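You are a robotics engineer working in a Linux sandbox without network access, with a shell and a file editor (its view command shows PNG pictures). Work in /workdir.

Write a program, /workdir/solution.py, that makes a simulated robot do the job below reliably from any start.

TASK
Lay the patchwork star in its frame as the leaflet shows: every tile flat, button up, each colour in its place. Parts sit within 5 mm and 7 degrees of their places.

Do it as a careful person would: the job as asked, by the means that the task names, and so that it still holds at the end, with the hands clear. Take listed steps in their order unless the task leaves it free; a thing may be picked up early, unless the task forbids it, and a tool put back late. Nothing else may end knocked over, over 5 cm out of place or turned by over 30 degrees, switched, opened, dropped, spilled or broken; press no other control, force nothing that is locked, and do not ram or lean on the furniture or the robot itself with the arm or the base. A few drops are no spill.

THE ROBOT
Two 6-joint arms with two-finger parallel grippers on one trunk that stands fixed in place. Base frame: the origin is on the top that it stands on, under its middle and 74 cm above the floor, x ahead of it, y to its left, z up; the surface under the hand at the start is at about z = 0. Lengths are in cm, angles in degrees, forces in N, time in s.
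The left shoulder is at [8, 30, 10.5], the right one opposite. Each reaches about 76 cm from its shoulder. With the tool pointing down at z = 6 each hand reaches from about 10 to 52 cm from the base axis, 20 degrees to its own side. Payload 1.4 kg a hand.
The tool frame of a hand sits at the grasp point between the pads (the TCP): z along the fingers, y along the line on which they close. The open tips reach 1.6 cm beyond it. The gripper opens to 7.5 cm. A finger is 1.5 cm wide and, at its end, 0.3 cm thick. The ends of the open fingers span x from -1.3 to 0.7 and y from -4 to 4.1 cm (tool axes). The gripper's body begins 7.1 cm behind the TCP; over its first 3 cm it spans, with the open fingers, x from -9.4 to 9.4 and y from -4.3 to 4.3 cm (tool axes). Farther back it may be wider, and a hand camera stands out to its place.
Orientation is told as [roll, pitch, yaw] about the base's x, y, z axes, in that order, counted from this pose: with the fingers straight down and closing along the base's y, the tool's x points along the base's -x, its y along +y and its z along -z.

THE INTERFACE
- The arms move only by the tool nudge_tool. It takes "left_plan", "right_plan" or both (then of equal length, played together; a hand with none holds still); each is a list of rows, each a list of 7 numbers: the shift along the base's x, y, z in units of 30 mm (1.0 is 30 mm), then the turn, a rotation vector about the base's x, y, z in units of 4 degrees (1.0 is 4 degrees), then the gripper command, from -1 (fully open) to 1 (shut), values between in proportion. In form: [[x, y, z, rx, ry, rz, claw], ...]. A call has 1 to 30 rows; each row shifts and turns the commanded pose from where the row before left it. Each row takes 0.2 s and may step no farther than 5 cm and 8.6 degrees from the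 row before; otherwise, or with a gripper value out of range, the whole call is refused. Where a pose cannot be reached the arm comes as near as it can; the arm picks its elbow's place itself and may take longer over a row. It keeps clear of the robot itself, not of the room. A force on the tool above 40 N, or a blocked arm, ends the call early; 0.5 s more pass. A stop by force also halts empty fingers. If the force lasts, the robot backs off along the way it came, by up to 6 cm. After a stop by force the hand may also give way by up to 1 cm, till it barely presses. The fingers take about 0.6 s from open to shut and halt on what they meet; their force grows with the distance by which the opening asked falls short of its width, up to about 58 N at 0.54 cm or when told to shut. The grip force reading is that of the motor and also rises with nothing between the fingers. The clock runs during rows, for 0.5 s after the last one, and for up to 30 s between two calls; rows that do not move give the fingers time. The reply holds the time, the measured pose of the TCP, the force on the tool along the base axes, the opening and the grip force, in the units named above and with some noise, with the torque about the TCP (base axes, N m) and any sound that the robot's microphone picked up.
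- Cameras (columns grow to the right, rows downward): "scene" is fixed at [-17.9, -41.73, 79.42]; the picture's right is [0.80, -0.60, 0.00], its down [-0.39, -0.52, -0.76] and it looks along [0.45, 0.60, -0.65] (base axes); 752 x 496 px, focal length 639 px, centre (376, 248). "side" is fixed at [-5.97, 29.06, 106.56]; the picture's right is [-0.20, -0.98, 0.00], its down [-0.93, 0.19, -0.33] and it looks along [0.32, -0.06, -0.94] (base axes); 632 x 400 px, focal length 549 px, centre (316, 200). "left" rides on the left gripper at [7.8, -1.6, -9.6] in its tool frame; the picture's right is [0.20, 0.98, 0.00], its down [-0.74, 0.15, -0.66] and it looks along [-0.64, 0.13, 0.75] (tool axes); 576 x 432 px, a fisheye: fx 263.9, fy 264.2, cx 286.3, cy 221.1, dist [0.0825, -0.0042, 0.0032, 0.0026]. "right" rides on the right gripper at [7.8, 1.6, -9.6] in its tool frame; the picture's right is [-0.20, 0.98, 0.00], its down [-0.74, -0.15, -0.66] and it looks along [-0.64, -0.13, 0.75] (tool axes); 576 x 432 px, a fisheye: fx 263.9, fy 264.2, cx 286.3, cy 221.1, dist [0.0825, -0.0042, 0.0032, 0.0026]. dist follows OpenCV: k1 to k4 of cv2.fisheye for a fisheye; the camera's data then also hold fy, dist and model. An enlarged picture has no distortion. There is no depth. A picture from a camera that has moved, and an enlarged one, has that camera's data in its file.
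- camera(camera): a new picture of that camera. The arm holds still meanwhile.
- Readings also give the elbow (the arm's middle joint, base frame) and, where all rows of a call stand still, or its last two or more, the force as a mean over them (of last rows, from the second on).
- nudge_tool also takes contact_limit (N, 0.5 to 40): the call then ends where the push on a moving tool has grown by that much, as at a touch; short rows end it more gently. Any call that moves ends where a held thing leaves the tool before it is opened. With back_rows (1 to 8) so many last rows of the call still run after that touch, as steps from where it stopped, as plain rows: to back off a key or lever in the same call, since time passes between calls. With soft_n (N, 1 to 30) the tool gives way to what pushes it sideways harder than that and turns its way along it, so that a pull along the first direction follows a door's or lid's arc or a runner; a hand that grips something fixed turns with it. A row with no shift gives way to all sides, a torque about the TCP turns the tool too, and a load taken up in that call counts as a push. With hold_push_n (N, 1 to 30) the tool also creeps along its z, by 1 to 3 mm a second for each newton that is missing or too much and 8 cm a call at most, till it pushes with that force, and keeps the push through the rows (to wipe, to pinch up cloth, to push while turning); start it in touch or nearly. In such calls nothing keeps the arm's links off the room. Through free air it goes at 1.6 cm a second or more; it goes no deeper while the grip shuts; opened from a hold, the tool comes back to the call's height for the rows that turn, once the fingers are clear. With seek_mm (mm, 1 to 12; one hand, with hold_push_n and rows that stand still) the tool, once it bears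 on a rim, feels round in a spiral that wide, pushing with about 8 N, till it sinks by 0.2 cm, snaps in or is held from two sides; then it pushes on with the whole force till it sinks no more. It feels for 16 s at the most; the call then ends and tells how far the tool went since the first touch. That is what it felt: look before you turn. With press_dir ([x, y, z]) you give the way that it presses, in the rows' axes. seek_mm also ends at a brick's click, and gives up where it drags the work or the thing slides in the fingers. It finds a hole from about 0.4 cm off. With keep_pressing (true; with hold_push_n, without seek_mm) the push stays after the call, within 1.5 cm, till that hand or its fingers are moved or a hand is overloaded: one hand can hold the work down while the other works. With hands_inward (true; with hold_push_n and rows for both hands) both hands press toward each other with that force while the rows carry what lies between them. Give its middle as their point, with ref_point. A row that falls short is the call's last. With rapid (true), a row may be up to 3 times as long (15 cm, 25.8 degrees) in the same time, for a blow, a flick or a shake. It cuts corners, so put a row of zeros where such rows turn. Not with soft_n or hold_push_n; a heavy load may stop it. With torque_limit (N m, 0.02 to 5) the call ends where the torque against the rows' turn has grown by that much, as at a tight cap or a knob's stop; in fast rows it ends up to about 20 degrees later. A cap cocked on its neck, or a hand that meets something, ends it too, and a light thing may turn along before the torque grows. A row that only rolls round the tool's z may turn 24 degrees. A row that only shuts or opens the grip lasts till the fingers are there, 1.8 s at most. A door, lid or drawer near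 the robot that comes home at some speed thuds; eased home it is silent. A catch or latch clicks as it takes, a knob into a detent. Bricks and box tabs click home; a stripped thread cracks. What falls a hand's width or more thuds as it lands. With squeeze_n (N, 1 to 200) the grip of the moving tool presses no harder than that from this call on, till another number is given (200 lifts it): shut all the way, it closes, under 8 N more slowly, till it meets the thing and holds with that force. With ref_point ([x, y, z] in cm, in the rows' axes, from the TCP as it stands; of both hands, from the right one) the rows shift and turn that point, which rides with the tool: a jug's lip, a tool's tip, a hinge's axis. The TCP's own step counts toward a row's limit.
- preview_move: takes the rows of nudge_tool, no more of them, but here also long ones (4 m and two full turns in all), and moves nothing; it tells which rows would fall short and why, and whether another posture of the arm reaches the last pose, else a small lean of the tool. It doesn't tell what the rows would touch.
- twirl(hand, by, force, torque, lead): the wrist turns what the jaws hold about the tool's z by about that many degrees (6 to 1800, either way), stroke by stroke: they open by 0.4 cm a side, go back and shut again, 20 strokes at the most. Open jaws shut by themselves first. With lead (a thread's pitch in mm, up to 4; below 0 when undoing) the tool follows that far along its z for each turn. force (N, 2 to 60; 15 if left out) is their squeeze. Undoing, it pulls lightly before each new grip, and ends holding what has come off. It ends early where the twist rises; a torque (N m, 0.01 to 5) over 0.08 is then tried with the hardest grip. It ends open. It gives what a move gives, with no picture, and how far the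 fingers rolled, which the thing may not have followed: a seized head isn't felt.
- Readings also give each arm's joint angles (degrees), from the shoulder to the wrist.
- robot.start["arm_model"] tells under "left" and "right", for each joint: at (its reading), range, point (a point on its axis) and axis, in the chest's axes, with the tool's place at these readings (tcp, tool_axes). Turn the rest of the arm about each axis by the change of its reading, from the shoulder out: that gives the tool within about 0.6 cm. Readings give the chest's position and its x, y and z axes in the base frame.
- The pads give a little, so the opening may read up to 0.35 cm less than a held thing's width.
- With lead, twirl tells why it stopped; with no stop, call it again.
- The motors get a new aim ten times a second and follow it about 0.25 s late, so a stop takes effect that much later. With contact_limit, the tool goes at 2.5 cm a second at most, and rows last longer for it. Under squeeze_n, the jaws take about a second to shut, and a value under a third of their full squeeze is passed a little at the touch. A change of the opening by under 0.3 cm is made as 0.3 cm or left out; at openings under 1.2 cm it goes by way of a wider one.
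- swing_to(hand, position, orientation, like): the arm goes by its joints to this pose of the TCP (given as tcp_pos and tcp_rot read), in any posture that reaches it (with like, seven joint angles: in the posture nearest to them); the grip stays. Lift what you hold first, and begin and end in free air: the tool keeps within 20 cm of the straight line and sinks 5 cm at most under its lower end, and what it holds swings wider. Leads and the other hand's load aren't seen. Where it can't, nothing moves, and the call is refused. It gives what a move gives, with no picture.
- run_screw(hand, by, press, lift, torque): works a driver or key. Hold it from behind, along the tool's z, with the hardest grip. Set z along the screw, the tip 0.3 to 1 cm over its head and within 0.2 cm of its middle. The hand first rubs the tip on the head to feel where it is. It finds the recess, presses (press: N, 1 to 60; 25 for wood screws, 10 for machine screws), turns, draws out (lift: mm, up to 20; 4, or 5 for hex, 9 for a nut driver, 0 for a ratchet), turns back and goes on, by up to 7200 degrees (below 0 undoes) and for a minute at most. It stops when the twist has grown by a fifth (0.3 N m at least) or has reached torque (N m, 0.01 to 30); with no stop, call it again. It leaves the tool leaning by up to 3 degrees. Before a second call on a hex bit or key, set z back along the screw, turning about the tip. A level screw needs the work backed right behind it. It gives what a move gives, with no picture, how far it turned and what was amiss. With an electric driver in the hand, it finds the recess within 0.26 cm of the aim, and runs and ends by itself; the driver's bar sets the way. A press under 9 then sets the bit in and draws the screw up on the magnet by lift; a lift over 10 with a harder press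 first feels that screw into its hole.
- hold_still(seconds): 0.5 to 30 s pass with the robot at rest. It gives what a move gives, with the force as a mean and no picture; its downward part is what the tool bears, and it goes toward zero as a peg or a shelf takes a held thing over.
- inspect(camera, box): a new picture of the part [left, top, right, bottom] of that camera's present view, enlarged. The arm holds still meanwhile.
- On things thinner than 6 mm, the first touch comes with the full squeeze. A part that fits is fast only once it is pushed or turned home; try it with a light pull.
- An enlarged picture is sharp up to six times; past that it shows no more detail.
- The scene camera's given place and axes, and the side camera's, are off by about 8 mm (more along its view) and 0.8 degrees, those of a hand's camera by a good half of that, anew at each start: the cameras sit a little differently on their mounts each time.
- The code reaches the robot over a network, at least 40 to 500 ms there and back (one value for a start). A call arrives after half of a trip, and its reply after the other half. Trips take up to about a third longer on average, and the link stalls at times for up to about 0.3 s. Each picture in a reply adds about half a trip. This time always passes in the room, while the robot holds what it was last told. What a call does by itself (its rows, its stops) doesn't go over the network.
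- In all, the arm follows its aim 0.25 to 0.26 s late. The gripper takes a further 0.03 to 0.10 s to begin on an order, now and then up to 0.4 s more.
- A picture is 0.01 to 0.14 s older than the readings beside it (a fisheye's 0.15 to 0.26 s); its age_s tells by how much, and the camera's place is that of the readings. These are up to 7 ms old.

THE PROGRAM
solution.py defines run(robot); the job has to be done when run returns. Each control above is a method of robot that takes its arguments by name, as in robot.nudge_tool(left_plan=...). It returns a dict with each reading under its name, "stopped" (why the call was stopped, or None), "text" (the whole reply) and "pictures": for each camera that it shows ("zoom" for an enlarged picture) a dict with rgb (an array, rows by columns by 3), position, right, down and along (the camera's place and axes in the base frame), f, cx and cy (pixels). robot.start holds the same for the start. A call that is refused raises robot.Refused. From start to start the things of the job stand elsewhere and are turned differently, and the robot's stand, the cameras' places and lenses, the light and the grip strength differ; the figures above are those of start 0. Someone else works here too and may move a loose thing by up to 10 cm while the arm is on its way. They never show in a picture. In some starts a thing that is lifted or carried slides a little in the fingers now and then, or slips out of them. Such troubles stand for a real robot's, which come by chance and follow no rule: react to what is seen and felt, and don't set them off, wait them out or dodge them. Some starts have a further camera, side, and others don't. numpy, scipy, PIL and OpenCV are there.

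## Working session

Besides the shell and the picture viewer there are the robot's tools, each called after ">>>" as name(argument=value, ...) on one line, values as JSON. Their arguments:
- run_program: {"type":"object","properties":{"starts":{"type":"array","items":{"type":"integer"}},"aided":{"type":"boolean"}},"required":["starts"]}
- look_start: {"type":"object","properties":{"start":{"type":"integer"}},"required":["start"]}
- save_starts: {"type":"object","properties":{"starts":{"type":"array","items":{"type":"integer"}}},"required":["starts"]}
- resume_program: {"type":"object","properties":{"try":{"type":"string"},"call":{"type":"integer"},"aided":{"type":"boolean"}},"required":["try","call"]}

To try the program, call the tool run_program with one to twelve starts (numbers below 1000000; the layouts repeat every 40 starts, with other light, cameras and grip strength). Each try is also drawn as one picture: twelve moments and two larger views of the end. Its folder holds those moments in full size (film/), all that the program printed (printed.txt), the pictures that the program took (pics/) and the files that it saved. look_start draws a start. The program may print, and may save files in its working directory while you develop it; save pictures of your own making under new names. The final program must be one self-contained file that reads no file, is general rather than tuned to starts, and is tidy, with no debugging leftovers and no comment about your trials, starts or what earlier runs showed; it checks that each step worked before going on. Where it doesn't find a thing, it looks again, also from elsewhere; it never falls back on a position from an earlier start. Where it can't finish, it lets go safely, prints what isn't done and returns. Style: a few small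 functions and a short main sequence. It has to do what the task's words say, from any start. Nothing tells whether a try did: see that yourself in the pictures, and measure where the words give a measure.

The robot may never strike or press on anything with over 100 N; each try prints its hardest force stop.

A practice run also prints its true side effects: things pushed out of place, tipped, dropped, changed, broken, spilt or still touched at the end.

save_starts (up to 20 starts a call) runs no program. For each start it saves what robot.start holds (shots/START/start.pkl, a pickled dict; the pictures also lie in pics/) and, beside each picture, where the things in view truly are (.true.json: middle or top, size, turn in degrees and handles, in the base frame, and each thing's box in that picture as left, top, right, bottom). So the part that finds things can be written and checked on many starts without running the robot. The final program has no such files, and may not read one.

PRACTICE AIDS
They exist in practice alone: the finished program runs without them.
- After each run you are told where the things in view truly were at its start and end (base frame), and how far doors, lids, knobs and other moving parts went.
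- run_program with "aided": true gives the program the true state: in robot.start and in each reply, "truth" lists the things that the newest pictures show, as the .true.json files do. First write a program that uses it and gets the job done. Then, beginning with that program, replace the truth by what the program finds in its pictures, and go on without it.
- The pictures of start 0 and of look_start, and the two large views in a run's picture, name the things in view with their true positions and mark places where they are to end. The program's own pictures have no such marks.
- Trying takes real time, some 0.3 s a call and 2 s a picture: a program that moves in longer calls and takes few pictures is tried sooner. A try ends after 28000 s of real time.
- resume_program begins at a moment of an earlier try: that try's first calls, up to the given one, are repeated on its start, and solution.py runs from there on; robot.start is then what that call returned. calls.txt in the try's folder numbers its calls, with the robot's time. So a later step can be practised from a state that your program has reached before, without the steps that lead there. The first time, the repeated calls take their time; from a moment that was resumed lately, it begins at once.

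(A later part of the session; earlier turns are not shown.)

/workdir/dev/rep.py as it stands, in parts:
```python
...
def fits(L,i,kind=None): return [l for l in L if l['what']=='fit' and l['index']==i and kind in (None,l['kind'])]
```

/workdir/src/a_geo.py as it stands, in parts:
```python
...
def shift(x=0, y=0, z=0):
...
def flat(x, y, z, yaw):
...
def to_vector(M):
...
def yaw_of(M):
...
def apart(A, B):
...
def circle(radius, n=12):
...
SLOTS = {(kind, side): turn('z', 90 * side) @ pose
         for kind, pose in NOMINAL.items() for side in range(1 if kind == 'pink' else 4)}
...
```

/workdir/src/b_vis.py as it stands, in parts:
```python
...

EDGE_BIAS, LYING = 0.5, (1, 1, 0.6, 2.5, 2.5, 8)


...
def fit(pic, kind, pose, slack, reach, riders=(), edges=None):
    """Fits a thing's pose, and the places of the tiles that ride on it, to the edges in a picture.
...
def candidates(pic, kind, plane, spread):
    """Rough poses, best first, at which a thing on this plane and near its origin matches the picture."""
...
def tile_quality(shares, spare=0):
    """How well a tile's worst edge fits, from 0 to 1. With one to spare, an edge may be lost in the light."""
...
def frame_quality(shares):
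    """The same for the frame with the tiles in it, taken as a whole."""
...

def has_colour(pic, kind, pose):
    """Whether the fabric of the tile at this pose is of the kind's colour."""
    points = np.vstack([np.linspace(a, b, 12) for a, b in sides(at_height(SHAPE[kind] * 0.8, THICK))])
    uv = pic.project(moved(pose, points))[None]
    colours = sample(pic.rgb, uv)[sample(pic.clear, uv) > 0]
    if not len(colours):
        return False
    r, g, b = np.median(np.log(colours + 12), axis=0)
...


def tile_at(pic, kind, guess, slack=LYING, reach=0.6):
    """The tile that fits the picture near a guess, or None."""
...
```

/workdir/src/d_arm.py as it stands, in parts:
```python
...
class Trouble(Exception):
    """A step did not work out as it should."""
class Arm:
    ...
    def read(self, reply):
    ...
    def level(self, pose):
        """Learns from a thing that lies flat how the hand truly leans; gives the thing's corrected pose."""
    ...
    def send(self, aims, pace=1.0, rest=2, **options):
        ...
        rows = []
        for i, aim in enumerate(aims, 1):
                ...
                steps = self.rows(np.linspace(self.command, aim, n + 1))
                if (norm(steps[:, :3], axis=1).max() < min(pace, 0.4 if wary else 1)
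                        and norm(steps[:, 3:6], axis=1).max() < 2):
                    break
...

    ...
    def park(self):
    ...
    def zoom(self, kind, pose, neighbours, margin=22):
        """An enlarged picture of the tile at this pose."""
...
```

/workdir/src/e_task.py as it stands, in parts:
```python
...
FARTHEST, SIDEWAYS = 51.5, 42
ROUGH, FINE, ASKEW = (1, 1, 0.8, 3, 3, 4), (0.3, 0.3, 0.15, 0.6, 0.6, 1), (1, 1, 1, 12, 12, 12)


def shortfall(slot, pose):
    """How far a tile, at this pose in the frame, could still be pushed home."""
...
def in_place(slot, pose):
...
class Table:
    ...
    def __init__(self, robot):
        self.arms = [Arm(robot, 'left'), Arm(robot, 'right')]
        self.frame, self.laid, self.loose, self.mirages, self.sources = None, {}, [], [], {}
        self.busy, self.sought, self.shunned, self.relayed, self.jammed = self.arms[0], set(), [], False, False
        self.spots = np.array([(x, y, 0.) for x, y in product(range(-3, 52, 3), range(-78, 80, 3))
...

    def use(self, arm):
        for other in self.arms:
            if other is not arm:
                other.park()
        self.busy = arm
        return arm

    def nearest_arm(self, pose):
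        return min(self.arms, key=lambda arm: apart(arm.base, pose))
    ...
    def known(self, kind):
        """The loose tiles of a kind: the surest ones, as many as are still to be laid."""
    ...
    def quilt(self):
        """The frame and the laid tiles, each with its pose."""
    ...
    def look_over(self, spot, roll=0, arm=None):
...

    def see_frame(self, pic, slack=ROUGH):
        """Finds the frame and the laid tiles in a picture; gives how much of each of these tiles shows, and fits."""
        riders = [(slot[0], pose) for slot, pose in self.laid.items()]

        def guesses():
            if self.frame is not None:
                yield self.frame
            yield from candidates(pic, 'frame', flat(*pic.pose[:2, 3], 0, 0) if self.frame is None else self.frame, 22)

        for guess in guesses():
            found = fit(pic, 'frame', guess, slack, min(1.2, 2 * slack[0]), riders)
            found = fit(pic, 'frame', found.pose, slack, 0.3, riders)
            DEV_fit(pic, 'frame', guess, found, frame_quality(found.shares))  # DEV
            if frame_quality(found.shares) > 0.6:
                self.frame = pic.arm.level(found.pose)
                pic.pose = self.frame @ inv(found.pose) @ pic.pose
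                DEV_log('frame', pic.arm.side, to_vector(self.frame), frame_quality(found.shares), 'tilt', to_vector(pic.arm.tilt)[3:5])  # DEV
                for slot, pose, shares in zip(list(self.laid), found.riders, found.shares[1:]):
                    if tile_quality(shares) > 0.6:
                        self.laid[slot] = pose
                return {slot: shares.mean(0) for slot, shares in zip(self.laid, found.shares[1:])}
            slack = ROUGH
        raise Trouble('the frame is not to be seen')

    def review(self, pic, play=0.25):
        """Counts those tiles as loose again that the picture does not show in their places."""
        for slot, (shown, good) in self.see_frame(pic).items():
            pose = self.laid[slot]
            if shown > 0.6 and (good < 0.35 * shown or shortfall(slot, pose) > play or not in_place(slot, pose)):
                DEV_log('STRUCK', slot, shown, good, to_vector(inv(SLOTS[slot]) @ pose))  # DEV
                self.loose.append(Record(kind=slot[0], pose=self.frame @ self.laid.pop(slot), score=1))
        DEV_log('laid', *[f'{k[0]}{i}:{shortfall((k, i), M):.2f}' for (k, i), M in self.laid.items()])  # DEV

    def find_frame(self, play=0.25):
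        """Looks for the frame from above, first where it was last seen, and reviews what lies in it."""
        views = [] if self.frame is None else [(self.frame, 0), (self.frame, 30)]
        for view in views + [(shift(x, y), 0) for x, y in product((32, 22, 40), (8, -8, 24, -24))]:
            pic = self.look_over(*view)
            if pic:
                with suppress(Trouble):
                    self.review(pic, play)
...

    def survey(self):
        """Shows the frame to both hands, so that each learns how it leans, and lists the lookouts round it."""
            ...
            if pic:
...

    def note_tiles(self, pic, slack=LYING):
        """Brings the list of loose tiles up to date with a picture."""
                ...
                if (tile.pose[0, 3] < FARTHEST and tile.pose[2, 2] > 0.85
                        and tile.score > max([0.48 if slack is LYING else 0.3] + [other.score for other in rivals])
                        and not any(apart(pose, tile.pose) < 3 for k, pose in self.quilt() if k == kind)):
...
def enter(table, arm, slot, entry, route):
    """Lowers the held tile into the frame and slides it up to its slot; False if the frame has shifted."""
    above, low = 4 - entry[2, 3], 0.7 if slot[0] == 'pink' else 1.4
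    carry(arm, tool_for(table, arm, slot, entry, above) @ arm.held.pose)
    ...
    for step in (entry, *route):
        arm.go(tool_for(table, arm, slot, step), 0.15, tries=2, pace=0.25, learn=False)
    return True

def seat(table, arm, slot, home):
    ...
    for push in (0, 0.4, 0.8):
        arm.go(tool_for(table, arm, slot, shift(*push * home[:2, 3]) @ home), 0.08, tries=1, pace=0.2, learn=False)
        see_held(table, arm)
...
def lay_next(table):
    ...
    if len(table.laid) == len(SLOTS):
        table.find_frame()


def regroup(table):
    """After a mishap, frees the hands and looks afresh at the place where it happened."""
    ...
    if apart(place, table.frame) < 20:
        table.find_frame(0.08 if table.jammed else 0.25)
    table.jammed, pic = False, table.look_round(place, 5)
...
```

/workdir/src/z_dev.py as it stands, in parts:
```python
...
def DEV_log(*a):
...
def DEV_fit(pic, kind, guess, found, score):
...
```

```bash
cd /workdir/src && python - <<'E'
import re
s=open('e_task.py').read()
def rep(a,b):
    global s
    assert s.count(a)==1,(a,s.count(a)); s=s.replace(a,b)
rep("""        self.frame, self.laid, self.loose, self.mirages, self.sources = None, {}, [], [], {}
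""","""        self.frame, self.sightings, self.laid, self.loose, self.mirages, self.sources = None, {}, {}, [], [], {}
""")
rep("""    def use(self, arm):
        for other in self.arms:
            if other is not arm:
                other.park()
        self.busy = arm
        return arm
""","""    def use(self, arm):
        \"\"\"Parks the other arm, and takes the frame to be where this one saw it.\"\"\"
        for other in self.arms:
            if other is not arm:
                other.park()
        self.busy, self.frame = arm, self.sightings.get(arm, self.frame)
        return arm
""")
a=s.index("    def see_frame("); b=s.index("    def survey(")
s=s[:a]+'''    def see_frame(self, pic, slack=ROUGH):
        """Finds the frame and the laid tiles in a picture; gives how much of each of these tiles shows, and fits."""
        found = frame_in(pic, self.frame, [(slot[0], pose) for slot, pose in self.laid.items()], slack)
        if found is None:
            raise Trouble('the frame is not to be seen')
        if self.sightings and apart(found.pose, self.frame) > 4:
            self.sightings.clear()
        self.frame = pic.arm.level(found.pose)
        pic.pose = self.frame @ inv(found.pose) @ pic.pose
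        DEV_log('frame', pic.arm.side, to_vector(self.frame), frame_quality(found.shares), 'tilt', to_vector(pic.arm.tilt)[3:5])  # DEV
        for slot, pose, shares in zip(list(self.laid), found.riders, found.shares[1:]):
            if tile_quality(shares) > 0.65:
                self.laid[slot] = pose
        return {slot: shares.mean(0) for slot, shares in zip(self.laid, found.shares[1:])}

    def strike(self, slot):
        """Counts a laid tile as loose again."""
        self.loose.append(Record(kind=slot[0], pose=self.frame @ self.laid.pop(slot), score=1))

    def review(self, pic, play=0.25):
        """Strikes those tiles that the picture does not show in their places."""
        for slot, (shown, good) in self.see_frame(pic).items():
            pose = self.laid[slot]
            if shown > 0.6 and (good < 0.45 * shown or shortfall(slot, pose) > play or not in_place(slot, pose)):
                DEV_log('STRUCK', slot, shown, good, to_vector(inv(SLOTS[slot]) @ pose))  # DEV
                self.strike(slot)
        self.sightings[pic.arm] = self.frame
        DEV_log('laid', *[f'{k[0]}{i}:{shortfall((k, i), M):.2f}' for (k, i), M in self.laid.items()])  # DEV

    def find_frame(self, play=0.25, roll=0, arm=None):
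        """Looks for the frame from above, first where it was last seen, and reviews what lies in it."""
        views = [] if self.frame is None else [(self.frame, roll, arm), (self.frame, 30)]
        for view in views + [(shift(x, y), 0) for x, y in product((32, 22, 40), (8, -8, 24, -24))]:
            pic = self.look_over(*view)
            if pic:
                with suppress(Trouble):
                    self.review(pic, play)
                    return self.note_tiles(pic)
        raise Trouble('the frame is not to be found')

    def examine(self):
        """Looks closely at each laid tile, from two sides, and strikes those that do not lie flat."""
        for roll in (-45, 45):
            self.find_frame(roll=roll)
            for slot, pose in list(self.laid.items()):
                pic = self.busy.zoom(slot[0], self.frame @ pose, self.quilt(), 12)
                tile = tile_at(pic, slot[0], self.frame @ pose, (0.2, 0.2, 0.15, 4, 4, 2), 0.4)
                DEV_log('examine', slot, *((to_vector(inv(self.frame @ SLOTS[slot]) @ tile.pose), tile.score) if tile else ()))  # DEV
                if tile and tile.score > 0.7 and tile.pose[2, 2] < np.cos(np.radians(4)):
                    DEV_log('STRUCK', slot, 'tilted')  # DEV
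                    self.strike(slot)

'''+s[b:]
rep("[0.48 if slack is LYING else 0.3]","[0.55 if slack is LYING else 0.4]")
rep("""        table.find_frame()


def regroup""","""        table.examine()


def regroup""")
rep("table.find_frame(0.08 if table.jammed else 0.25)","table.find_frame(0.08 if table.jammed else 0.25, arm=table.busy)")
rep("    above, low = 4 - entry[2, 3], 0.7","    above, low = 4 - entry[2, 3] - min(table.frame[2, 3], 0), 0.7")
rep("pace=0.25, learn=False)\n    return True","pace=0.1, learn=False)\n    return True")
rep("0.08, tries=1, pace=0.2, learn=False","0.08, tries=1, pace=0.08, learn=False")
open('e_task.py','w').write(s)

s=open('b_vis.py').read()
rep('''def has_colour(''','''def frame_in(pic, known, riders, slack):
    """The fit of the frame to a picture, or None. The search begins at its known pose and then widens."""
    def guesses():
        if known is not None:
            yield known, slack, 0.5
            yield known, ROUGH, 1.2
            yield from ((shift(x, y) @ known, ROUGH, 1.2) for x, y in circle(1.5, 4))
        plane = flat(*pic.pose[:2, 3], 0, 0) if known is None else flat(*known[:2, 3], 0, yaw_of(known))
        yield from ((guess, ROUGH, reach) for guess in candidates(pic, 'frame', plane, 22) for reach in (1.2, 0.6))

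    best, least = None, 0.75
    for guess, leeway, reach in guesses():
        found = fit(pic, 'frame', fit(pic, 'frame', guess, leeway, reach, riders).pose, leeway, 0.3, riders)
        DEV_fit(pic, 'frame', guess, found, frame_quality(found.shares))  # DEV
        if frame_quality(found.shares) > least:
            best, least = found, frame_quality(found.shares)
        if least > 0.85:
            break
    return best


def has_colour(''')
rep("EDGE_BIAS, LYING = 0.5, (1, 1, 0.6, 2.5, 2.5, 8)\n","""EDGE_BIAS = 0.5

# How far a guess may be off, along and about its axes.
ROUGH, FINE = (1, 1, 0.8, 3, 3, 4), (0.3, 0.3, 0.15, 0.6, 0.6, 1)
LYING, ASKEW = (1, 1, 0.6, 2.5, 2.5, 8), (1, 1, 1, 12, 12, 12)
""")
open('b_vis.py','w').write(s)
s=open('e_task.py').read()
rep("ROUGH, FINE, ASKEW = (1, 1, 0.8, 3, 3, 4), (0.3, 0.3, 0.15, 0.6, 0.6, 1), (1, 1, 1, 12, 12, 12)\n","")
open('e_task.py','w').write(s)
s=open('d_arm.py').read()
rep("""                if (norm(steps[:, :3], axis=1).max() < min(pace, 0.4 if wary else 1)
                        and norm(steps[:, 3:6], axis=1).max() < 2):""","""                if (norm(steps[:, :3], axis=1).max() < min(pace, 0.4 if wary else 1)
                        and norm(steps[:, 3:6], axis=1).max() < min(3 * pace, 2)):""")
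open('d_arm.py','w').write(s)
E
cd /workdir/runs; grep -h "TROUBLE\|STRUCK\|REGRIP\|EXTRA" 016_start{80,26,62,51,30,47,55,21}/log.txt | cut -c1-260
```

```text
[2 p1 t4] EXTRA None ['head pan, tilt:[25.6, 46.5]']
[4 p1 t9] EXTRA None ['head pan, tilt:[25.6, 46.5]']
[7 p2 t16] EXTRA None ['head pan, tilt:[25.6, 46.5]']
[9 p2 t23] EXTRA None ['head pan, tilt:[25.6, 46.5]']
[10 p2 t24] EXTRA None ['head pan, tilt:[25.6, 46.5]']
[13 p3 t33] EXTRA None ['head pan, tilt:[25.6, 46.5]']
[15 p3 t36] EXTRA None ['head pan, tilt:[25.6, 46.5]']
[18 p4 t42] EXTRA None ['head pan, tilt:[25.6, 46.5]']
[21 p5 t48] EXTRA None ['head pan, tilt:[25.6, 46.5]']
[24 p6 t55] EXTRA None ['head pan, tilt:[25.6, 46.5]']
[27 p7 t61] EXTRA None ['head pan, tilt:[25.6, 46.5]']
[29 p7 t65] EXTRA None ['head pan, tilt:[25.6, 46.5]']
[32 p8 t73] EXTRA None ['head pan, tilt:[25.6, 46.5]']
[33 p8 t76] EXTRA None ['head pan, tilt:[25.6, 46.5]']
[36 p8 t83] EXTRA None ['head pan, tilt:[25.6, 46.5]']
[38 p9 t86] EXTRA None ['head pan, tilt:[25.6, 46.5]']
[40 p9 t87] EXTRA None ['head pan, tilt:[25.6, 46.5]']
[41 p9 t89] EXTRA None ['head pan, tilt:[25.6, 46.5]']
[42 p9 t91] EXTRA None ['head pan, tilt:[25.6, 46.5]']
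[44 p10 t92] EXTRA None ['head pan, tilt:[25.6, 46.5]']
[45 p10 t94] EXTRA None ['head pan, tilt:[25.6, 46.5]']
[46 p10 t96] EXTRA None ['head pan, tilt:[25.6, 46.5]']
[47 p10 t98] EXTRA None ['head pan, tilt:[25.6, 46.5]']
[48 p10 t101] EXTRA None ['head pan, tilt:[25.6, 46.5]']
[50 p10 t104] EXTRA None ['head pan, tilt:[25.6, 46.5]']
[54 p13 t107] EXTRA None ['head pan, tilt:[25.6, 46.5]']
[55 p13 t108] EXTRA None ['head pan, tilt:[25.6, 46.5]']
[58 p15 t110] EXTRA None ['head pan, tilt:[25.6, 46.5]']
[59 p15 t112] EXTRA None ['head pan, tilt:[25.6, 46.5]']
[60 p15 t113] EXTRA None ['head pan, tilt:[25.6, 46.5]']
[61 p15 t114] EXTRA None ['head pan, tilt:[25.6, 46.5]']
[62 p15 t116] EXTRA None ['head pan, tilt:[25.6, 46.5]']
[65 p17 t119] EXTRA None ['head pan, tilt:[25.6, 46.5]']
[68 p19 t121] EXTRA None ['head pan, tilt:[25.6, 46.5]']
[71 p21 t122] EXTRA None ['head pan, tilt:[25.6, 46.5]']
[72 p21 t124] EXTRA None ['head pan, tilt:[25.6, 46.5]']
[73 p21 t126] EXTRA None ['head pan, tilt:[25.6, 46.5]']
[77 p22 t132] EXTRA None ['head pan, tilt:[25.6, 46.5]']
[79 p23 t135] EXTRA None ['head pan, tilt:[25.6, 46.5]']
[81 p23 t137] EXTRA None ['head pan, tilt:[25.6, 46.5]']
[82 p23 t139] EXTRA None ['head pan, tilt:[25.6, 46.5]']
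[83 p23 t140] EXTRA None ['head pan, tilt:[25.6, 46.5]']
[85 p24 t142] EXTRA None ['head pan, tilt:[25.6, 46.5]']
[86 p24 t143] EXTRA None ['head pan, tilt:[25.6, 46.5]']
[87 p24 t146] EXTRA None ['head pan, tilt:[25.6, 46.5]']
[88 p24 t148] EXTRA None ['head pan, tilt:[25.6, 46.5]']
[90 p24 t155] EXTRA None ['head pan, tilt:[25.6, 46.5]']
[91 p24 t157] EXTRA None ['head pan, tilt:[25.6, 46.5]']
[94 p26 t159] EXTRA None ['head pan, tilt:[25.6, 46.5]']
[95 p26 t160] EXTRA None ['head pan, tilt:[25.6, 46.5]']
[96 p26 t162] EXTRA None ['head pan, tilt:[25.6, 46.5]']
[98 p27 t163] EXTRA None ['head pan, tilt:[25.6, 46.5]']
[99 p27 t165] EXTRA None ['head pan, tilt:[25.6, 46.5]']
[100 p27 t166] EXTRA None ['head pan, tilt:[25.6, 46.5]']
[101 p27 t168] EXTRA None ['head pan, tilt:[25.6, 46.5]']
[105 p30 t170] EXTRA None ['head pan, tilt:[25.6, 46.5]']
[106 p30 t171] EXTRA None ['head pan, tilt:[25.6, 46.5]']
[107 p30 t173] EXTRA None ['head pan, tilt:[25.6, 46.5]']
[111 p31 t181] EXTRA None ['head pan, tilt:[25.6, 46.5]']
[112 p31 t183] EXTRA None ['head pan, tilt:[25.6, 46.5]']
[114 p32 t186] EXTRA None ['head pan, tilt:[25.6, 46.5]']
[116 p32 t188] EXTRA None ['head pan, tilt:[25.6, 46.5]']
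[117 p32 t190] EXTRA None ['head pan, tilt:[25.6, 46.5]']
[118 p32 t191] EXTRA None ['head pan, tilt:[25.6, 46.5]']
[120 p33 t193] EXTRA None ['head pan, tilt:[25.6, 46.5]']
[121 p33 t194] EXTRA None ['head pan, tilt:[25.6, 46.5]']
[122 p33 t197] EXTRA None ['head pan, tilt:[25.6, 46.5]']
[123 p33 t199] EXTRA None ['head pan, tilt:[25.6, 46.5]']
[125 p33 t205] EXTRA None ['head pan, tilt:[25.6, 46.5]']
[128 p35 t208] EXTRA None ['head pan, tilt:[25.6, 46.5]']
[130 p36 t209] EXTRA None ['head pan, tilt:[25.6, 46.5]']
[131 p36 t211] EXTRA None ['head pan, tilt:[25.6, 46.5]']
[132 p36 t213] EXTRA None ['head pan, tilt:[25.6, 46.5]']
[133 p36 t214] EXTRA None ['head pan, tilt:[25.6, 46.5]']
[134 p36 t216] EXTRA None ['head pan, tilt:[25.6, 46.5]']
[137 p38 t218] EXTRA None ['head pan, tilt:[25.6, 46.5]']
[140 p40 t220] EXTRA None ['head pan, tilt:[25.6, 46.5]']
[143 p42 t221] EXTRA None ['head pan, tilt:[25.6, 46.5]']
[144 p42 t223] EXTRA None ['head pan, tilt:[25.6, 46.5]']
[145 p42 t225] EXTRA None ['head pan, tilt:[25.6, 46.5]']
[148 p43 t233] EXTRA None ['head pan, tilt:[25.6, 46.5]']
[151 p44 t236] EXTRA None ['head pan, tilt:[25.6, 46.5]']
[154 p45 t242] EXTRA None ['head pan, tilt:[25.6, 46.5]']
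[155 p45 t245] EXTRA None ['head pan, tilt:[25.6, 46.5]']
[158 p45 t252] EXTRA None ['head pan, tilt:[25.6, 46.5]']
[160 p46 t255] EXTRA None ['head pan, tilt:[25.6, 46.5]']
[162 p46 t257] EXTRA None ['head pan, tilt:[25.6, 46.5]']
[163 p46 t258] EXTRA None ['head pan, tilt:[25.6, 46.5]']
[165 p47 t260] EXTRA None ['head pan, tilt:[25.6, 46.5]']
[166 p47 t263] EXTRA None ['head pan, tilt:[25.6, 46.5]']
[167 p47 t265] EXTRA None ['head pan, tilt:[25.6, 46.5]']
[169 p47 t269] EXTRA None ['head pan, tilt:[25.6, 46.5]']
[170 p47 t270] EXTRA None ['head pan, tilt:[25.6, 46.5]']
[171 p47 t272] EXTRA None ['head pan, tilt:[25.6, 46.5]']
[172 p47 t273] EXTRA None ['head pan, tilt:[25.6, 46.5]']
[173 p47 t275] EXTRA None ['head pan, tilt:[25.6, 46.5]']
[174 p47 t276] EXTRA None ['head pan, tilt:[25.6, 46.5]']
[175 p47 t277] EXTRA None ['head pan, tilt:[25.6, 46.5]']
[176 p47 t279] EXTRA None ['head pan, tilt:[25.6, 46.5]']
[177 p47 t280] EXTRA None ['head pan, tilt:[25.6, 46.5]']
[178 p47 t281] EXTRA None ['head pan, tilt:[25.6, 46.5]']
[179 p47 t284] EXTRA None ['head pan, tilt:[25.6, 46.5]']
[181 p47 t290] EXTRA None ['head pan, tilt:[25.6, 46.5]']
[182 p47 t293] EXTRA None ['head pan, tilt:[25.6, 46.5]']
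[185 p47 t300] EXTRA None ['head pan, tilt:[25.6, 46.5]']
[186 p47 t301] EXTRA None ['head pan, tilt:[25.6, 46.5]']
[188 p48 t304] EXTRA None ['head pan, tilt:[25.6, 46.5]']
[190 p48 t306] EXTRA None ['head pan, tilt:[25.6, 46.5]']
[191 p48 t308] EXTRA None ['head pan, tilt:[25.6, 46.5]']
[193 p49 t310] EXTRA None ['head pan, tilt:[25.6, 46.5]']
[194 p49 t311] EXTRA None ['head pan, tilt:[25.6, 46.5]']
[195 p49 t314] EXTRA None ['head pan, tilt:[25.6, 46.5]']
[196 p49 t317] EXTRA None ['head pan, tilt:[25.6, 46.5]']
[198 p49 t322] EXTRA None ['head pan, tilt:[25.6, 46.5]']
[201 p51 t324] EXTRA None ['head pan, tilt:[25.6, 46.5]']
[202 p51 t325] EXTRA None ['head pan, tilt:[25.6, 46.5]']
[204 p52 t327] EXTRA None ['head pan, tilt:[25.6, 46.5]']
[205 p52 t329] EXTRA None ['head pan, tilt:[25.6, 46.5]']
[206 p52 t331] EXTRA None ['head pan, tilt:[25.6, 46.5]']
[207 p52 t332] EXTRA None ['head pan, tilt:[25.6, 46.5]']
[210 p54 t334] EXTRA None ['head pan, tilt:[25.6, 46.5]']
[213 p56 t336] EXTRA None ['head pan, tilt:[25.6, 46.5]']
[214 p56 t337] EXTRA None ['head pan, tilt:[25.6, 46.5]']
[215 p56 t340] EXTRA None ['head pan, tilt:[25.6, 46.5]']
[219 p57 t347] EXTRA None ['head pan, tilt:[25.6, 46.5]']
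[220 p57 t348] EXTRA None ['head pan, tilt:[25.6, 46.5]']
[222 p58 t352] EXTRA None ['head pan, tilt:[25.6, 46.5]']
[224 p58 t354] EXTRA None ['head pan, tilt:[25.6, 46.5]']
[226 p59 t356] EXTRA None ['head pan, tilt:[25.6, 46.5]']
[227 p59 t357] EXTRA None ['head pan, tilt:[25.6, 46.5]']
[228 p59 t358] EXTRA None ['head pan, tilt:[25.6, 46.5]']
[229 p59 t361] EXTRA None ['head pan, tilt:[25.6, 46.5]']
[230 p59 t363] EXTRA None ['head pan, tilt:[25.6, 46.5]']
[232 p59 t370] EXTRA None ['head pan, tilt:[25.6, 46.5]']
[233 p59 t371] EXTRA None ['head pan, tilt:[25.6, 46.5]']
[236 p61 t373] EXTRA None ['head pan, tilt:[25.6, 46.5]']
[237 p61 t374] EXTRA None ['head pan, tilt:[25.6, 46.5]']
[239 p62 t376] EXTRA None ['head pan, tilt:[25.6, 46.5]']
[240 p62 t378] EXTRA None ['head pan, tilt:[25.6, 46.5]']
[241 p62 t380] EXTRA None ['head pan, tilt:[25.6, 46.5]']
[242 p62 t382] EXTRA None ['head pan, tilt:[25.6, 46.5]']
[245 p64 t384] EXTRA None ['head pan, tilt:[25.6, 46.5]']
[248 p66 t385] EXTRA None ['head pan, tilt:[25.6, 46.5]']
[249 p66 t387] EXTRA None ['head pan, tilt:[25.6, 46.5]']
[250 p66 t389] EXTRA None ['head pan, tilt:[25.6, 46.5]']
[292 p67 t400] EXTRA None ['head pan, tilt:[25.6, 46.5]']
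[293 p67 t403] EXTRA None ['head pan, tilt:[25.6, 46.5]']
[295 p68 t406] EXTRA None ['head pan, tilt:[25.6, 46.5]']
[297 p68 t408] EXTRA None ['head pan, tilt:[25.6, 46.5]']
[299 p69 t409] EXTRA None ['head pan, tilt:[25.6, 46.5]']
[300 p69 t412] EXTRA None ['head pan, tilt:[25.6, 46.5]']
[301 p69 t414] EXTRA None ['head pan, tilt:[25.6, 46.5]']
[303 p69 t421] EXTRA None ['head pan, tilt:[25.6, 46.5]']
[304 p69 t422] EXTRA None ['head pan, tilt:[25.6, 46.5]']
[305 p69 t424] EXTRA None ['head pan, tilt:[25.6, 46.5]']
[306 p69 t425] EXTRA None ['head pan, tilt:[25.6, 46.5]']
[307 p69 t426] EXTRA None ['head pan, tilt:[25.6, 46.5]']
[308 p69 t428] EXTRA None ['head pan, tilt:[25.6, 46.5]']
[309 p69 t429] EXTRA None ['head pan, tilt:[25.6, 46.5]']
[310 p69 t431] EXTRA None ['head pan, tilt:[25.6, 46.5]']
[311 p69 t432] EXTRA None ['head pan, tilt:[25.6, 46.5]']
[312 p69 t433] EXTRA None ['head pan, tilt:[25.6, 46.5]']
[313 p69 t434] EXTRA None ['head pan, tilt:[25.6, 46.5]']
[314 p69 t436] EXTRA None ['head pan, tilt:[25.6, 46.5]']
[315 p69 t438] EXTRA None ['head pan, tilt:[25.6, 46.5]']
[318 p69 t443] EXTRA None ['head pan, tilt:[25.6, 46.5]']
[320 p70 t446] EXTRA None ['head pan, tilt:[25.6, 46.5]']
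[322 p70 t448] EXTRA None ['head pan, tilt:[25.6, 46.5]']
[323 p70 t450] EXTRA None ['head pan, tilt:[25.6, 46.5]']
[325 p71 t451] EXTRA None ['head pan, tilt:[25.6, 46.5]']
[326 p71 t454] EXTRA None ['head pan, tilt:[25.6, 46.5]']
[327 p71 t456] EXTRA None ['head pan, tilt:[25.6, 46.5]']
[329 p71 t460] EXTRA None ['head pan, tilt:[25.6, 46.5]']
[332 p73 t462] EXTRA None ['head pan, tilt:[25.6, 46.5]']
[333 p73 t464] EXTRA None ['head pan, tilt:[25.6, 46.5]']
[334 p73 t465] EXTRA None ['head pan, tilt:[25.6, 46.5]']
[336 p74 t467] EXTRA None ['head pan, tilt:[25.6, 46.5]']
[337 p74 t469] EXTRA None ['head pan, tilt:[25.6, 46.5]']
[338 p74 t471] EXTRA None ['head pan, tilt:[25.6, 46.5]']
[339 p74 t472] EXTRA None ['head pan, tilt:[25.6, 46.5]']
[340 p74 t474] EXTRA None ['head pan, tilt:[25.6, 46.5]']
[343 p76 t475] EXTRA None ['head pan, tilt:[25.6, 46.5]']
[344 p76 t477] EXTRA None ['head pan, tilt:[25.6, 46.5]']
[345 p76 t479] EXTRA None ['head pan, tilt:[25.6, 46.5]']
[349 p77 t485] EXTRA None ['head pan, tilt:[25.6, 46.5]']
[351 p78 t488] EXTRA None ['head pan, tilt:[25.6, 46.5]']
[353 p78 t490] EXTRA None ['head pan, tilt:[25.6, 46.5]']
[355 p79 t492] EXTRA None ['head pan, tilt:[25.6, 46.5]']
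[356 p79 t493] EXTRA None ['head pan, tilt:[25.6, 46.5]']
[357 p79 t495] EXTRA None ['head pan, tilt:[25.6, 46.5]']
[358 p79 t498] EXTRA None ['head pan, tilt:[25.6, 46.5]']
[359 p79 t500] EXTRA None ['head pan, tilt:[25.6, 46.5]']
[361 p79 t504] EXTRA None ['head pan, tilt:[25.6, 46.5]']
[364 p81 t506] EXTRA None ['head pan, tilt:[25.6, 46.5]']
[365 p81 t508] EXTRA None ['head pan, tilt:[25.6, 46.5]']
[367 p82 t510] EXTRA None ['head pan, tilt:[25.6, 46.5]']
[368 p82 t512] EXTRA None ['head pan, tilt:[25.6, 46.5]']
[369 p82 t513] EXTRA None ['head pan, tilt:[25.6, 46.5]']
[370 p82 t515] EXTRA None ['head pan, tilt:[25.6, 46.5]']
[371 p82 t516] EXTRA None ['head pan, tilt:[25.6, 46.5]']
[372 p82 t518] EXTRA None ['head pan, tilt:[25.6, 46.5]']
[375 p84 t519] EXTRA None ['head pan, tilt:[25.6, 46.5]']
[376 p84 t521] EXTRA None ['head pan, tilt:[25.6, 46.5]']
[377 p84 t523] EXTRA None ['head pan, tilt:[25.6, 46.5]']
[381 p85 t530] EXTRA None ['head pan, tilt:[25.6, 46.5]']
[382 p85 t531] EXTRA None ['head pan, tilt:[25.6, 46.5]']
[384 p86 t535] EXTRA None ['head pan, tilt:[25.6, 46.5]']
[386 p86 t537] EXTRA None ['head pan, tilt:[25.6, 46.5]']
[388 p87 t538] EXTRA None ['head pan, tilt:[25.6, 46.5]']
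[389 p87 t540] EXTRA None ['head pan, tilt:[25.6, 46.5]']
[390 p87 t541] EXTRA None ['head pan, tilt:[25.6, 46.5]']
[391 p87 t544] EXTRA None ['head pan, tilt:[25.6, 46.5]']
[392 p87 t546] EXTRA None ['head pan, tilt:[25.6, 46.5]']
[394 p87 t552] EXTRA None ['head pan, tilt:[25.6, 46.5]']
[397 p89 t555] EXTRA None ['head pan, tilt:[25.6, 46.5]']
[398 p89 t556] EXTRA None ['head pan, tilt:[25.6, 46.5]']
[400 p90 t558] EXTRA None ['head pan, tilt:[25.6, 46.5]']
[401 p90 t560] EXTRA None ['head pan, tilt:[25.6, 46.5]']
[402 p90 t562] EXTRA None ['head pan, tilt:[25.6, 46.5]']
[403 p90 t563] EXTRA None ['head pan, tilt:[25.6, 46.5]']
[404 p90 t565] EXTRA None ['head pan, tilt:[25.6, 46.5]']
[405 p90 t567] EXTRA None ['head pan, tilt:[25.6, 46.5]']
[408 p92 t568] EXTRA None ['head pan, tilt:[25.6, 46.5]']
[409 p92 t570] EXTRA None ['head pan, tilt:[25.6, 46.5]']
[410 p92 t572] EXTRA None ['head pan, tilt:[25.6, 46.5]']
[414 p93 t577] EXTRA None ['head pan, tilt:[25.6, 46.5]']
[416 p94 t580] EXTRA None ['head pan, tilt:[25.6, 46.5]']
[418 p94 t581] EXTRA None ['head pan, tilt:[25.6, 46.5]']
[419 p94 t583] EXTRA None ['head pan, tilt:[25.6, 46.5]']
[421 p95 t584] EXTRA None ['head pan, tilt:[25.6, 46.5]']
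[422 p95 t586] EXTRA None ['head pan, tilt:[25.6, 46.5]']
[423 p95 t589] EXTRA None ['head pan, tilt:[25.6, 46.5]']
[424 p95 t591] EXTRA None ['head pan, tilt:[25.6, 46.5]']
[426 p95 t595] EXTRA None ['head pan, tilt:[25.6, 46.5]']
[430 p98 t597] EXTRA None ['head pan, tilt:[25.6, 46.5]']
[431 p98 t598] EXTRA None ['head pan, tilt:[25.6, 46.5]']
[433 p99 t601] EXTRA None ['head pan, tilt:[25.6, 46.5]']
[434 p99 t602] EXTRA None ['head pan, tilt:[25.6, 46.5]']
[435 p99 t604] EXTRA None ['head pan, tilt:[25.6, 46.5]']
[436 p99 t606] EXTRA None ['head pan, tilt:[25.6, 46.5]']
[437 p99 t608] EXTRA None ['head pan, tilt:[25.6, 46.5]']
[440 p101 t609] EXTRA None ['head pan, tilt:[25.6, 46.5]']
[441 p101 t611] EXTRA None ['head pan, tilt:[25.6, 46.5]']
[442 p101 t613] EXTRA None ['head pan, tilt:[25.6, 46.5]']
[446 p102 t618] EXTRA None ['head pan, tilt:[25.6, 46.5]']
[448 p103 t621] EXTRA None ['head pan, tilt:[25.6, 46.5]']
[450 p103 t623] EXTRA None ['head pan, tilt:[25.6, 46.5]']
[451 p103 t625] EXTRA None ['head pan, tilt:[25.6, 46.5]']
[453 p104 t627] EXTRA None ['head pan, tilt:[25.6, 46.5]']
[454 p104 t628] EXTRA None ['head pan, tilt:[25.6, 46.5]']
[455 p104 t629] EXTRA None ['head pan, tilt:[25.6, 46.5]']
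[456 p104 t632] EXTRA None ['head pan, tilt:[25.6, 46.5]']
[457 p104 t635] EXTRA None ['head pan, tilt:[25.6, 46.5]']
[459 p104 t640] EXTRA None ['head pan, tilt:[25.6, 46.5]']
[462 p106 t642] EXTRA None ['head pan, tilt:[25.6, 46.5]']
[463 p106 t644] EXTRA None ['head pan, tilt:[25.6, 46.5]']
[465 p107 t645] EXTRA None ['head pan, tilt:[25.6, 46.5]']
[466 p107 t647] EXTRA None ['head pan, tilt:[25.6, 46.5]']
[467 p107 t648] EXTRA None ['head pan, tilt:[25.6, 46.5]']
[468 p107 t650] EXTRA None ['head pan, tilt:[25.6, 46.5]']
[469 p107 t652] EXTRA None ['head pan, tilt:[25.6, 46.5]']
[470 p107 t654] EXTRA None ['head pan, tilt:[25.6, 46.5]']
[471 p107 t655] EXTRA None ['head pan, tilt:[25.6, 46.5]']
[472 p107 t657] EXTRA None ['head pan, tilt:[25.6, 46.5]']
[475 p109 t659] EXTRA None ['head pan, tilt:[25.6, 46.5]']
[478 p111 t661] EXTRA None ['head pan, tilt:[25.6, 46.5]']
[479 p111 t662] EXTRA None ['head pan, tilt:[25.6, 46.5]']
[480 p111 t665] EXTRA None ['head pan, tilt:[25.6, 46.5]']
[481 p112 t665] STRUCK ('white', 0) 0.91 0.68 [-0.1  -0.32  0.    0.    0.   -0.45]
[484 p112 t668] EXTRA None ['head pan, tilt:[25.6, 46.5]']
[486 p113 t672] EXTRA None ['head pan, tilt:[25.6, 46.5]']
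[488 p113 t673] EXTRA None ['head pan, tilt:[25.6, 46.5]']
[489 p113 t675] EXTRA None ['head pan, tilt:[25.6, 46.5]']
[491 p114 t676] EXTRA None ['head pan, tilt:[25.6, 46.5]']
[492 p114 t678] EXTRA None ['head pan, tilt:[25.6, 46.5]']
[493 p114 t681] EXTRA None ['head pan, tilt:[25.6, 46.5]']
[495 p115 t683] EXTRA None ['head pan, tilt:[25.6, 46.5]']
[498 p117 t684] EXTRA None ['head pan, tilt:[25.6, 46.5]']
[499 p117 t686] EXTRA None ['head pan, tilt:[25.6, 46.5]']
[500 p117 t688] EXTRA None ['head pan, tilt:[25.6, 46.5]']
[504 p118 t694] EXTRA None ['head pan, tilt:[25.6, 46.5]']
[506 p119 t698] EXTRA None ['head pan, tilt:[25.6, 46.5]']
[508 p119 t699] EXTRA None ['head pan, tilt:[25.6, 46.5]']
[509 p119 t701] EXTRA None ['head pan, tilt:[25.6, 46.5]']
[510 p119 t702] EXTRA None ['head pan, tilt:[25.6, 46.5]']
[512 p120 t704] EXTRA None ['head pan, tilt:[25.6, 46.5]']
[513 p120 t706] EXTRA None ['head pan, tilt:[25.6, 46.5]']
[514 p120 t707] EXTRA None ['head pan, tilt:[25.6, 46.5]']
[514 p120 t707] TROUBLE the fingers do not get to the red tile
[515 p120 t708] EXTRA None ['head pan, tilt:[25.6, 46.5]']
[516 p120 t710] EXTRA None ['head pan, tilt:[25.6, 46.5]']
[518 p120 t717] EXTRA None ['head pan, tilt:[25.6, 46.5]']
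[519 p120 t718] EXTRA None ['head pan, tilt:[25.6, 46.5]']
[521 p120 t724] EXTRA None ['head pan, tilt:[25.6, 46.5]']
[524 p121 t732] EXTRA None ['head pan, tilt:[25.6, 46.5]']
[527 p121 t739] EXTRA None ['head pan, tilt:[25.6, 46.5]']
[528 p121 t740] EXTRA None ['head pan, tilt:[25.6, 46.5]']
[530 p122 t744] EXTRA None ['head pan, tilt:[25.6, 46.5]']
[532 p122 t746] EXTRA None ['head pan, tilt:[25.6, 46.5]']
[533 p122 t748] EXTRA None ['head pan, tilt:[25.6, 46.5]']
[535 p123 t749] EXTRA None ['head pan, tilt:[25.6, 46.5]']
[536 p123 t751] EXTRA None ['head pan, tilt:[25.6, 46.5]']
[537 p123 t752] EXTRA None ['head pan, tilt:[25.6, 46.5]']
[538 p123 t756] EXTRA None ['head pan, tilt:[25.6, 46.5]']
[539 p123 t758] EXTRA None ['head pan, tilt:[25.6, 46.5]']
[541 p123 t762] EXTRA None ['head pan, tilt:[25.6, 46.5]']
[544 p125 t765] EXTRA None ['head pan, tilt:[25.6, 46.5]']
[545 p125 t766] EXTRA None ['head pan, tilt:[25.6, 46.5]']
[547 p126 t768] EXTRA None ['head pan, tilt:[25.6, 46.5]']
[548 p126 t770] EXTRA None ['head pan, tilt:[25.6, 46.5]']
[549 p126 t772] EXTRA None ['head pan, tilt:[25.6, 46.5]']
[550 p126 t773] EXTRA None ['head pan, tilt:[25.6, 46.5]']
[553 p128 t775] EXTRA None ['head pan, tilt:[25.6, 46.5]']
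[554 p128 t776] EXTRA None ['head pan, tilt:[25.6, 46.5]']
[555 p128 t779] EXTRA None ['head pan, tilt:[25.6, 46.5]']
[559 p129 t785] EXTRA None ['head pan, tilt:[25.6, 46.5]']
[561 p130 t788] EXTRA None ['head pan, tilt:[25.6, 46.5]']
[563 p130 t790] EXTRA None ['head pan, tilt:[25.6, 46.5]']
[564 p130 t792] EXTRA None ['head pan, tilt:[25.6, 46.5]']
[566 p131 t793] EXTRA None ['head pan, tilt:[25.6, 46.5]']
[567 p131 t794] EXTRA None ['head pan, tilt:[25.6, 46.5]']
[568 p131 t796] EXTRA None ['head pan, tilt:[25.6, 46.5]']
[569 p131 t799] EXTRA None ['head pan, tilt:[25.6, 46.5]']
[570 p131 t802] EXTRA None ['head pan, tilt:[25.6, 46.5]']
[572 p131 t807] EXTRA None ['head pan, tilt:[25.6, 46.5]']
[575 p133 t810] EXTRA None ['head pan, tilt:[25.6, 46.5]']
[577 p134 t812] EXTRA None ['head pan, tilt:[25.6, 46.5]']
[578 p134 t813] EXTRA None ['head pan, tilt:[25.6, 46.5]']
[579 p134 t815] EXTRA None ['head pan, tilt:[25.6, 46.5]']
[580 p134 t816] EXTRA None ['head pan, tilt:[25.6, 46.5]']
[583 p136 t818] EXTRA None ['head pan, tilt:[25.6, 46.5]']
[584 p136 t820] EXTRA None ['head pan, tilt:[25.6, 46.5]']
[585 p136 t822] EXTRA None ['head pan, tilt:[25.6, 46.5]']
[589 p137 t829] EXTRA None ['head pan, tilt:[25.6, 46.5]']
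[591 p138 t832] EXTRA None ['head pan, tilt:[25.6, 46.5]']
[593 p138 t834] EXTRA None ['head pan, tilt:[25.6, 46.5]']
[594 p138 t836] EXTRA None ['head pan, tilt:[25.6, 46.5]']
[596 p139 t837] EXTRA None ['head pan, tilt:[25.6, 46.5]']
[597 p139 t840] EXTRA None ['head pan, tilt:[25.6, 46.5]']
[598 p139 t843] EXTRA None ['head pan, tilt:[25.6, 46.5]']
[600 p139 t847] EXTRA None ['head pan, tilt:[25.6, 46.5]']
[603 p141 t850] EXTRA None ['head pan, tilt:[25.6, 46.5]']
[604 p141 t851] EXTRA None ['head pan, tilt:[25.6, 46.5]']
[606 p142 t853] EXTRA None ['head pan, tilt:[25.6, 46.5]']
[607 p142 t855] EXTRA None ['head pan, tilt:[25.6, 46.5]']
[608 p142 t857] EXTRA None ['head pan, tilt:[25.6, 46.5]']
[609 p142 t858] EXTRA None ['head pan, tilt:[25.6, 46.5]']
[610 p142 t860] EXTRA None ['head pan, tilt:[25.6, 46.5]']
[614 p145 t861] EXTRA None ['head pan, tilt:[25.6, 46.5]']
[615 p145 t863] EXTRA None ['head pan, tilt:[25.6, 46.5]']
[616 p145 t865] EXTRA None ['head pan, tilt:[25.6, 46.5]']
[620 p146 t870] EXTRA None ['head pan, tilt:[25.6, 46.5]']
[622 p147 t874] EXTRA None ['head pan, tilt:[25.6, 46.5]']
[624 p147 t875] EXTRA None ['head pan, tilt:[25.6, 46.5]']
[625 p147 t877] EXTRA None ['head pan, tilt:[25.6, 46.5]']
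[627 p148 t878] EXTRA None ['head pan, tilt:[25.6, 46.5]']
[628 p148 t880] EXTRA None ['head pan, tilt:[25.6, 46.5]']
[629 p148 t883] EXTRA None ['head pan, tilt:[25.6, 46.5]']
[630 p148 t885] EXTRA None ['head pan, tilt:[25.6, 46.5]']
[632 p148 t890] EXTRA None ['head pan, tilt:[25.6, 46.5]']
[636 p151 t893] EXTRA None ['head pan, tilt:[25.6, 46.5]']
[637 p151 t894] EXTRA None ['head pan, tilt:[25.6, 46.5]']
[638 p151 t896] EXTRA None ['head pan, tilt:[25.6, 46.5]']
[641 p153 t898] EXTRA None ['head pan, tilt:[25.6, 46.5]']
[642 p153 t900] EXTRA None ['head pan, tilt:[25.6, 46.5]']
[643 p153 t902] EXTRA None ['head pan, tilt:[25.6, 46.5]']
[644 p153 t903] EXTRA None ['head pan, tilt:[25.6, 46.5]']
[645 p153 t905] EXTRA None ['head pan, tilt:[25.6, 46.5]']
[649 p156 t907] EXTRA None ['head pan, tilt:[25.6, 46.5]']
[650 p156 t908] EXTRA None ['head pan, tilt:[25.6, 46.5]']
[651 p156 t910] EXTRA None ['head pan, tilt:[25.6, 46.5]']
[655 p157 t916] EXTRA None ['head pan, tilt:[25.6, 46.5]']
[657 p158 t920] EXTRA None ['head pan, tilt:[25.6, 46.5]']
[659 p158 t922] EXTRA None ['head pan, tilt:[25.6, 46.5]']
[660 p158 t923] EXTRA None ['head pan, tilt:[25.6, 46.5]']
[661 p158 t925] EXTRA None ['head pan, tilt:[25.6, 46.5]']
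[663 p159 t927] EXTRA None ['head pan, tilt:[25.6, 46.5]']
[664 p159 t928] EXTRA None ['head pan, tilt:[25.6, 46.5]']
[665 p159 t930] EXTRA None ['head pan, tilt:[25.6, 46.5]']
[666 p159 t933] EXTRA None ['head pan, tilt:[25.6, 46.5]']
[667 p159 t935] EXTRA None ['head pan, tilt:[25.6, 46.5]']
[669 p159 t940] EXTRA None ['head pan, tilt:[25.6, 46.5]']
[672 p161 t943] EXTRA None ['head pan, tilt:[25.6, 46.5]']
[673 p161 t944] EXTRA None ['head pan, tilt:[25.6, 46.5]']
[676 p163 t946] EXTRA None ['head pan, tilt:[25.6, 46.5]']
[677 p163 t948] EXTRA None ['head pan, tilt:[25.6, 46.5]']
[678 p163 t950] EXTRA None ['head pan, tilt:[25.6, 46.5]']
[679 p163 t951] EXTRA None ['head pan, tilt:[25.6, 46.5]']
[682 p165 t953] EXTRA None ['head pan, tilt:[25.6, 46.5]']
[683 p165 t954] EXTRA None ['head pan, tilt:[25.6, 46.5]']
[684 p165 t957] EXTRA None ['head pan, tilt:[25.6, 46.5]']
[687 p166 t963] EXTRA None ['head pan, tilt:[25.6, 46.5]']
[690 p167 t970] EXTRA None ['head pan, tilt:[25.6, 46.5]']
[691 p167 t973] EXTRA None ['head pan, tilt:[25.6, 46.5]']
[694 p167 t978] EXTRA None ['head pan, tilt:[25.6, 46.5]']
[696 p168 t982] EXTRA None ['head pan, tilt:[25.6, 46.5]']
[698 p168 t984] EXTRA None ['head pan, tilt:[25.6, 46.5]']
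[699 p168 t986] EXTRA None ['head pan, tilt:[25.6, 46.5]']
[701 p169 t987] EXTRA None ['head pan, tilt:[25.6, 46.5]']
[702 p169 t988] EXTRA None ['head pan, tilt:[25.6, 46.5]']
[703 p169 t992] EXTRA None ['head pan, tilt:[25.6, 46.5]']
[704 p169 t994] EXTRA None ['head pan, tilt:[25.6, 46.5]']
[706 p169 t997] EXTRA None ['head pan, tilt:[25.6, 46.5]']
[707 p169 t999] EXTRA None ['head pan, tilt:[25.6, 46.5]']
[708 p169 t1000] EXTRA None ['head pan, tilt:[25.6, 46.5]']
[709 p169 t1002] EXTRA None ['head pan, tilt:[25.6, 46.5]']
[710 p169 t1003] EXTRA None ['head pan, tilt:[25.6, 46.5]']
[711 p169 t1004] EXTRA None ['head pan, tilt:[25.6, 46.5]']
[712 p169 t1006] EXTRA None ['head pan, tilt:[25.6, 46.5]']
[713 p169 t1007] EXTRA None ['head pan, tilt:[25.6, 46.5]']
[714 p169 t1009] EXTRA None ['head pan, tilt:[25.6, 46.5]']
[715 p169 t1011] EXTRA None ['head pan, tilt:[25.6, 46.5]']
[717 p169 t1017] EXTRA None ['head pan, tilt:[25.6, 46.5]']
[718 p169 t1020] EXTRA None ['head pan, tilt:[25.6, 46.5]']
[721 p169 t1027] EXTRA None ['head pan, tilt:[25.6, 46.5]']
[723 p170 t1030] EXTRA None ['head pan, tilt:[25.6, 46.5]']
[725 p170 t1033] EXTRA None ['head pan, tilt:[25.6, 46.5]']
[727 p171 t1034] EXTRA None ['head pan, tilt:[25.6, 46.5]']
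[728 p171 t1037] EXTRA None ['head pan, tilt:[25.6, 46.5]']
[729 p171 t1039] EXTRA None ['head pan, tilt:[25.6, 46.5]']
[731 p171 t1044] EXTRA None ['head pan, tilt:[25.6, 46.5]']
[734 p173 t1046] EXTRA None ['head pan, tilt:[25.6, 46.5]']
[735 p173 t1048] EXTRA None ['head pan, tilt:[25.6, 46.5]']
[737 p174 t1050] EXTRA None ['head pan, tilt:[25.6, 46.5]']
[738 p174 t1052] EXTRA None ['head pan, tilt:[25.6, 46.5]']
[739 p174 t1053] EXTRA None ['head pan, tilt:[25.6, 46.5]']
[740 p174 t1055] EXTRA None ['head pan, tilt:[25.6, 46.5]']
[743 p176 t1057] EXTRA None ['head pan, tilt:[25.6, 46.5]']
[746 p178 t1059] EXTRA None ['head pan, tilt:[25.6, 46.5]']
[747 p178 t1061] EXTRA None ['head pan, tilt:[25.6, 46.5]']
[748 p178 t1063] EXTRA None ['head pan, tilt:[25.6, 46.5]']
[752 p179 t1070] EXTRA None ['head pan, tilt:[25.6, 46.5]']
[754 p180 t1074] EXTRA None ['head pan, tilt:[25.6, 46.5]']
[756 p180 t1076] EXTRA None ['head pan, tilt:[25.6, 46.5]']
[757 p180 t1078] EXTRA None ['head pan, tilt:[25.6, 46.5]']
[758 p180 t1079] EXTRA None ['head pan, tilt:[25.6, 46.5]']
[760 p181 t1080] EXTRA None ['head pan, tilt:[25.6, 46.5]']
[761 p181 t1082] EXTRA None ['head pan, tilt:[25.6, 46.5]']
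[762 p181 t1083] EXTRA None ['head pan, tilt:[25.6, 46.5]']
[763 p181 t1086] EXTRA None ['head pan, tilt:[25.6, 46.5]']
[764 p181 t1089] EXTRA None ['head pan, tilt:[25.6, 46.5]']
[766 p181 t1094] EXTRA None ['head pan, tilt:[25.6, 46.5]']
[769 p183 t1096] EXTRA None ['head pan, tilt:[25.6, 46.5]']
[770 p183 t1098] EXTRA None ['head pan, tilt:[25.6, 46.5]']
[771 p183 t1099] EXTRA None ['head pan, tilt:[25.6, 46.5]']
[773 p184 t1101] EXTRA None ['head pan, tilt:[25.6, 46.5]']
[774 p184 t1103] EXTRA None ['head pan, tilt:[25.6, 46.5]']
[775 p184 t1104] EXTRA None ['head pan, tilt:[25.6, 46.5]']
[776 p184 t1106] EXTRA None ['head pan, tilt:[25.6, 46.5]']
[777 p184 t1107] EXTRA None ['head pan, tilt:[25.6, 46.5]']
[780 p186 t1109] EXTRA None ['head pan, tilt:[25.6, 46.5]']
[781 p186 t1111] EXTRA None ['head pan, tilt:[25.6, 46.5]']
[782 p186 t1113] EXTRA None ['head pan, tilt:[25.6, 46.5]']
[785 p187 t1116] EXTRA None ['head pan, tilt:[25.6, 46.5]']
[788 p188 t1119] EXTRA None ['head pan, tilt:[25.6, 46.5]']
[387 p106 t623] TROUBLE the fingers do not get to the red tile
[129 p36 t244] EXTRA stopped in row 27 (right hand): the arm was blocked (arm near the robot's body); the commanded pose is now the measured one ["stopped in row 27 (right hand):the arm was blocked (arm near the robot's body); the commanded pose is now the mea
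[131 p36 t244] TROUBLE the right arm was held up (stopped in row 27 (right hand): the arm was blocked (arm near the robot's body); the commanded pose is now the measured one)
[183 p48 t334] EXTRA None ["right hand out of reach, approached as far as the arm can:row 1 (row 1: the arm would meet the robot's body; short by 0.5 cm and 0.0 degrees)"]
[185 p48 t334] TROUBLE the right arm was held up (None)
[378 p86 t678] TROUBLE the frame is not to be seen
[556 p132 t1007] TROUBLE the frame is not to be seen
[607 p144 t1106] TROUBLE the frame is not to be seen
[657 p156 t1203] TROUBLE the frame is not to be seen
[707 p168 t1301] TROUBLE the frame is not to be seen
[756 p179 t1399] TROUBLE the frame is not to be seen
[243 p68 t360] EXTRA None ["left hand out of reach, approached as far as the arm can:row 4 (row 4: the arm would meet the robot's body; short by 1.1 cm and 0.0 degrees)"]
[245 p68 t360] TROUBLE the left arm was held up (None)
[493 p138 t745] STRUCK ('red', 3) 0.75 0.59 [-0.   -0.3   0.    0.    0.   -0.11]
[54 p13 t111] TROUBLE the frame is not to be seen
[123 p27 t231] TROUBLE the frame is not to be seen
[622 p163 t979] TROUBLE the blue tile is no longer where it lay
```

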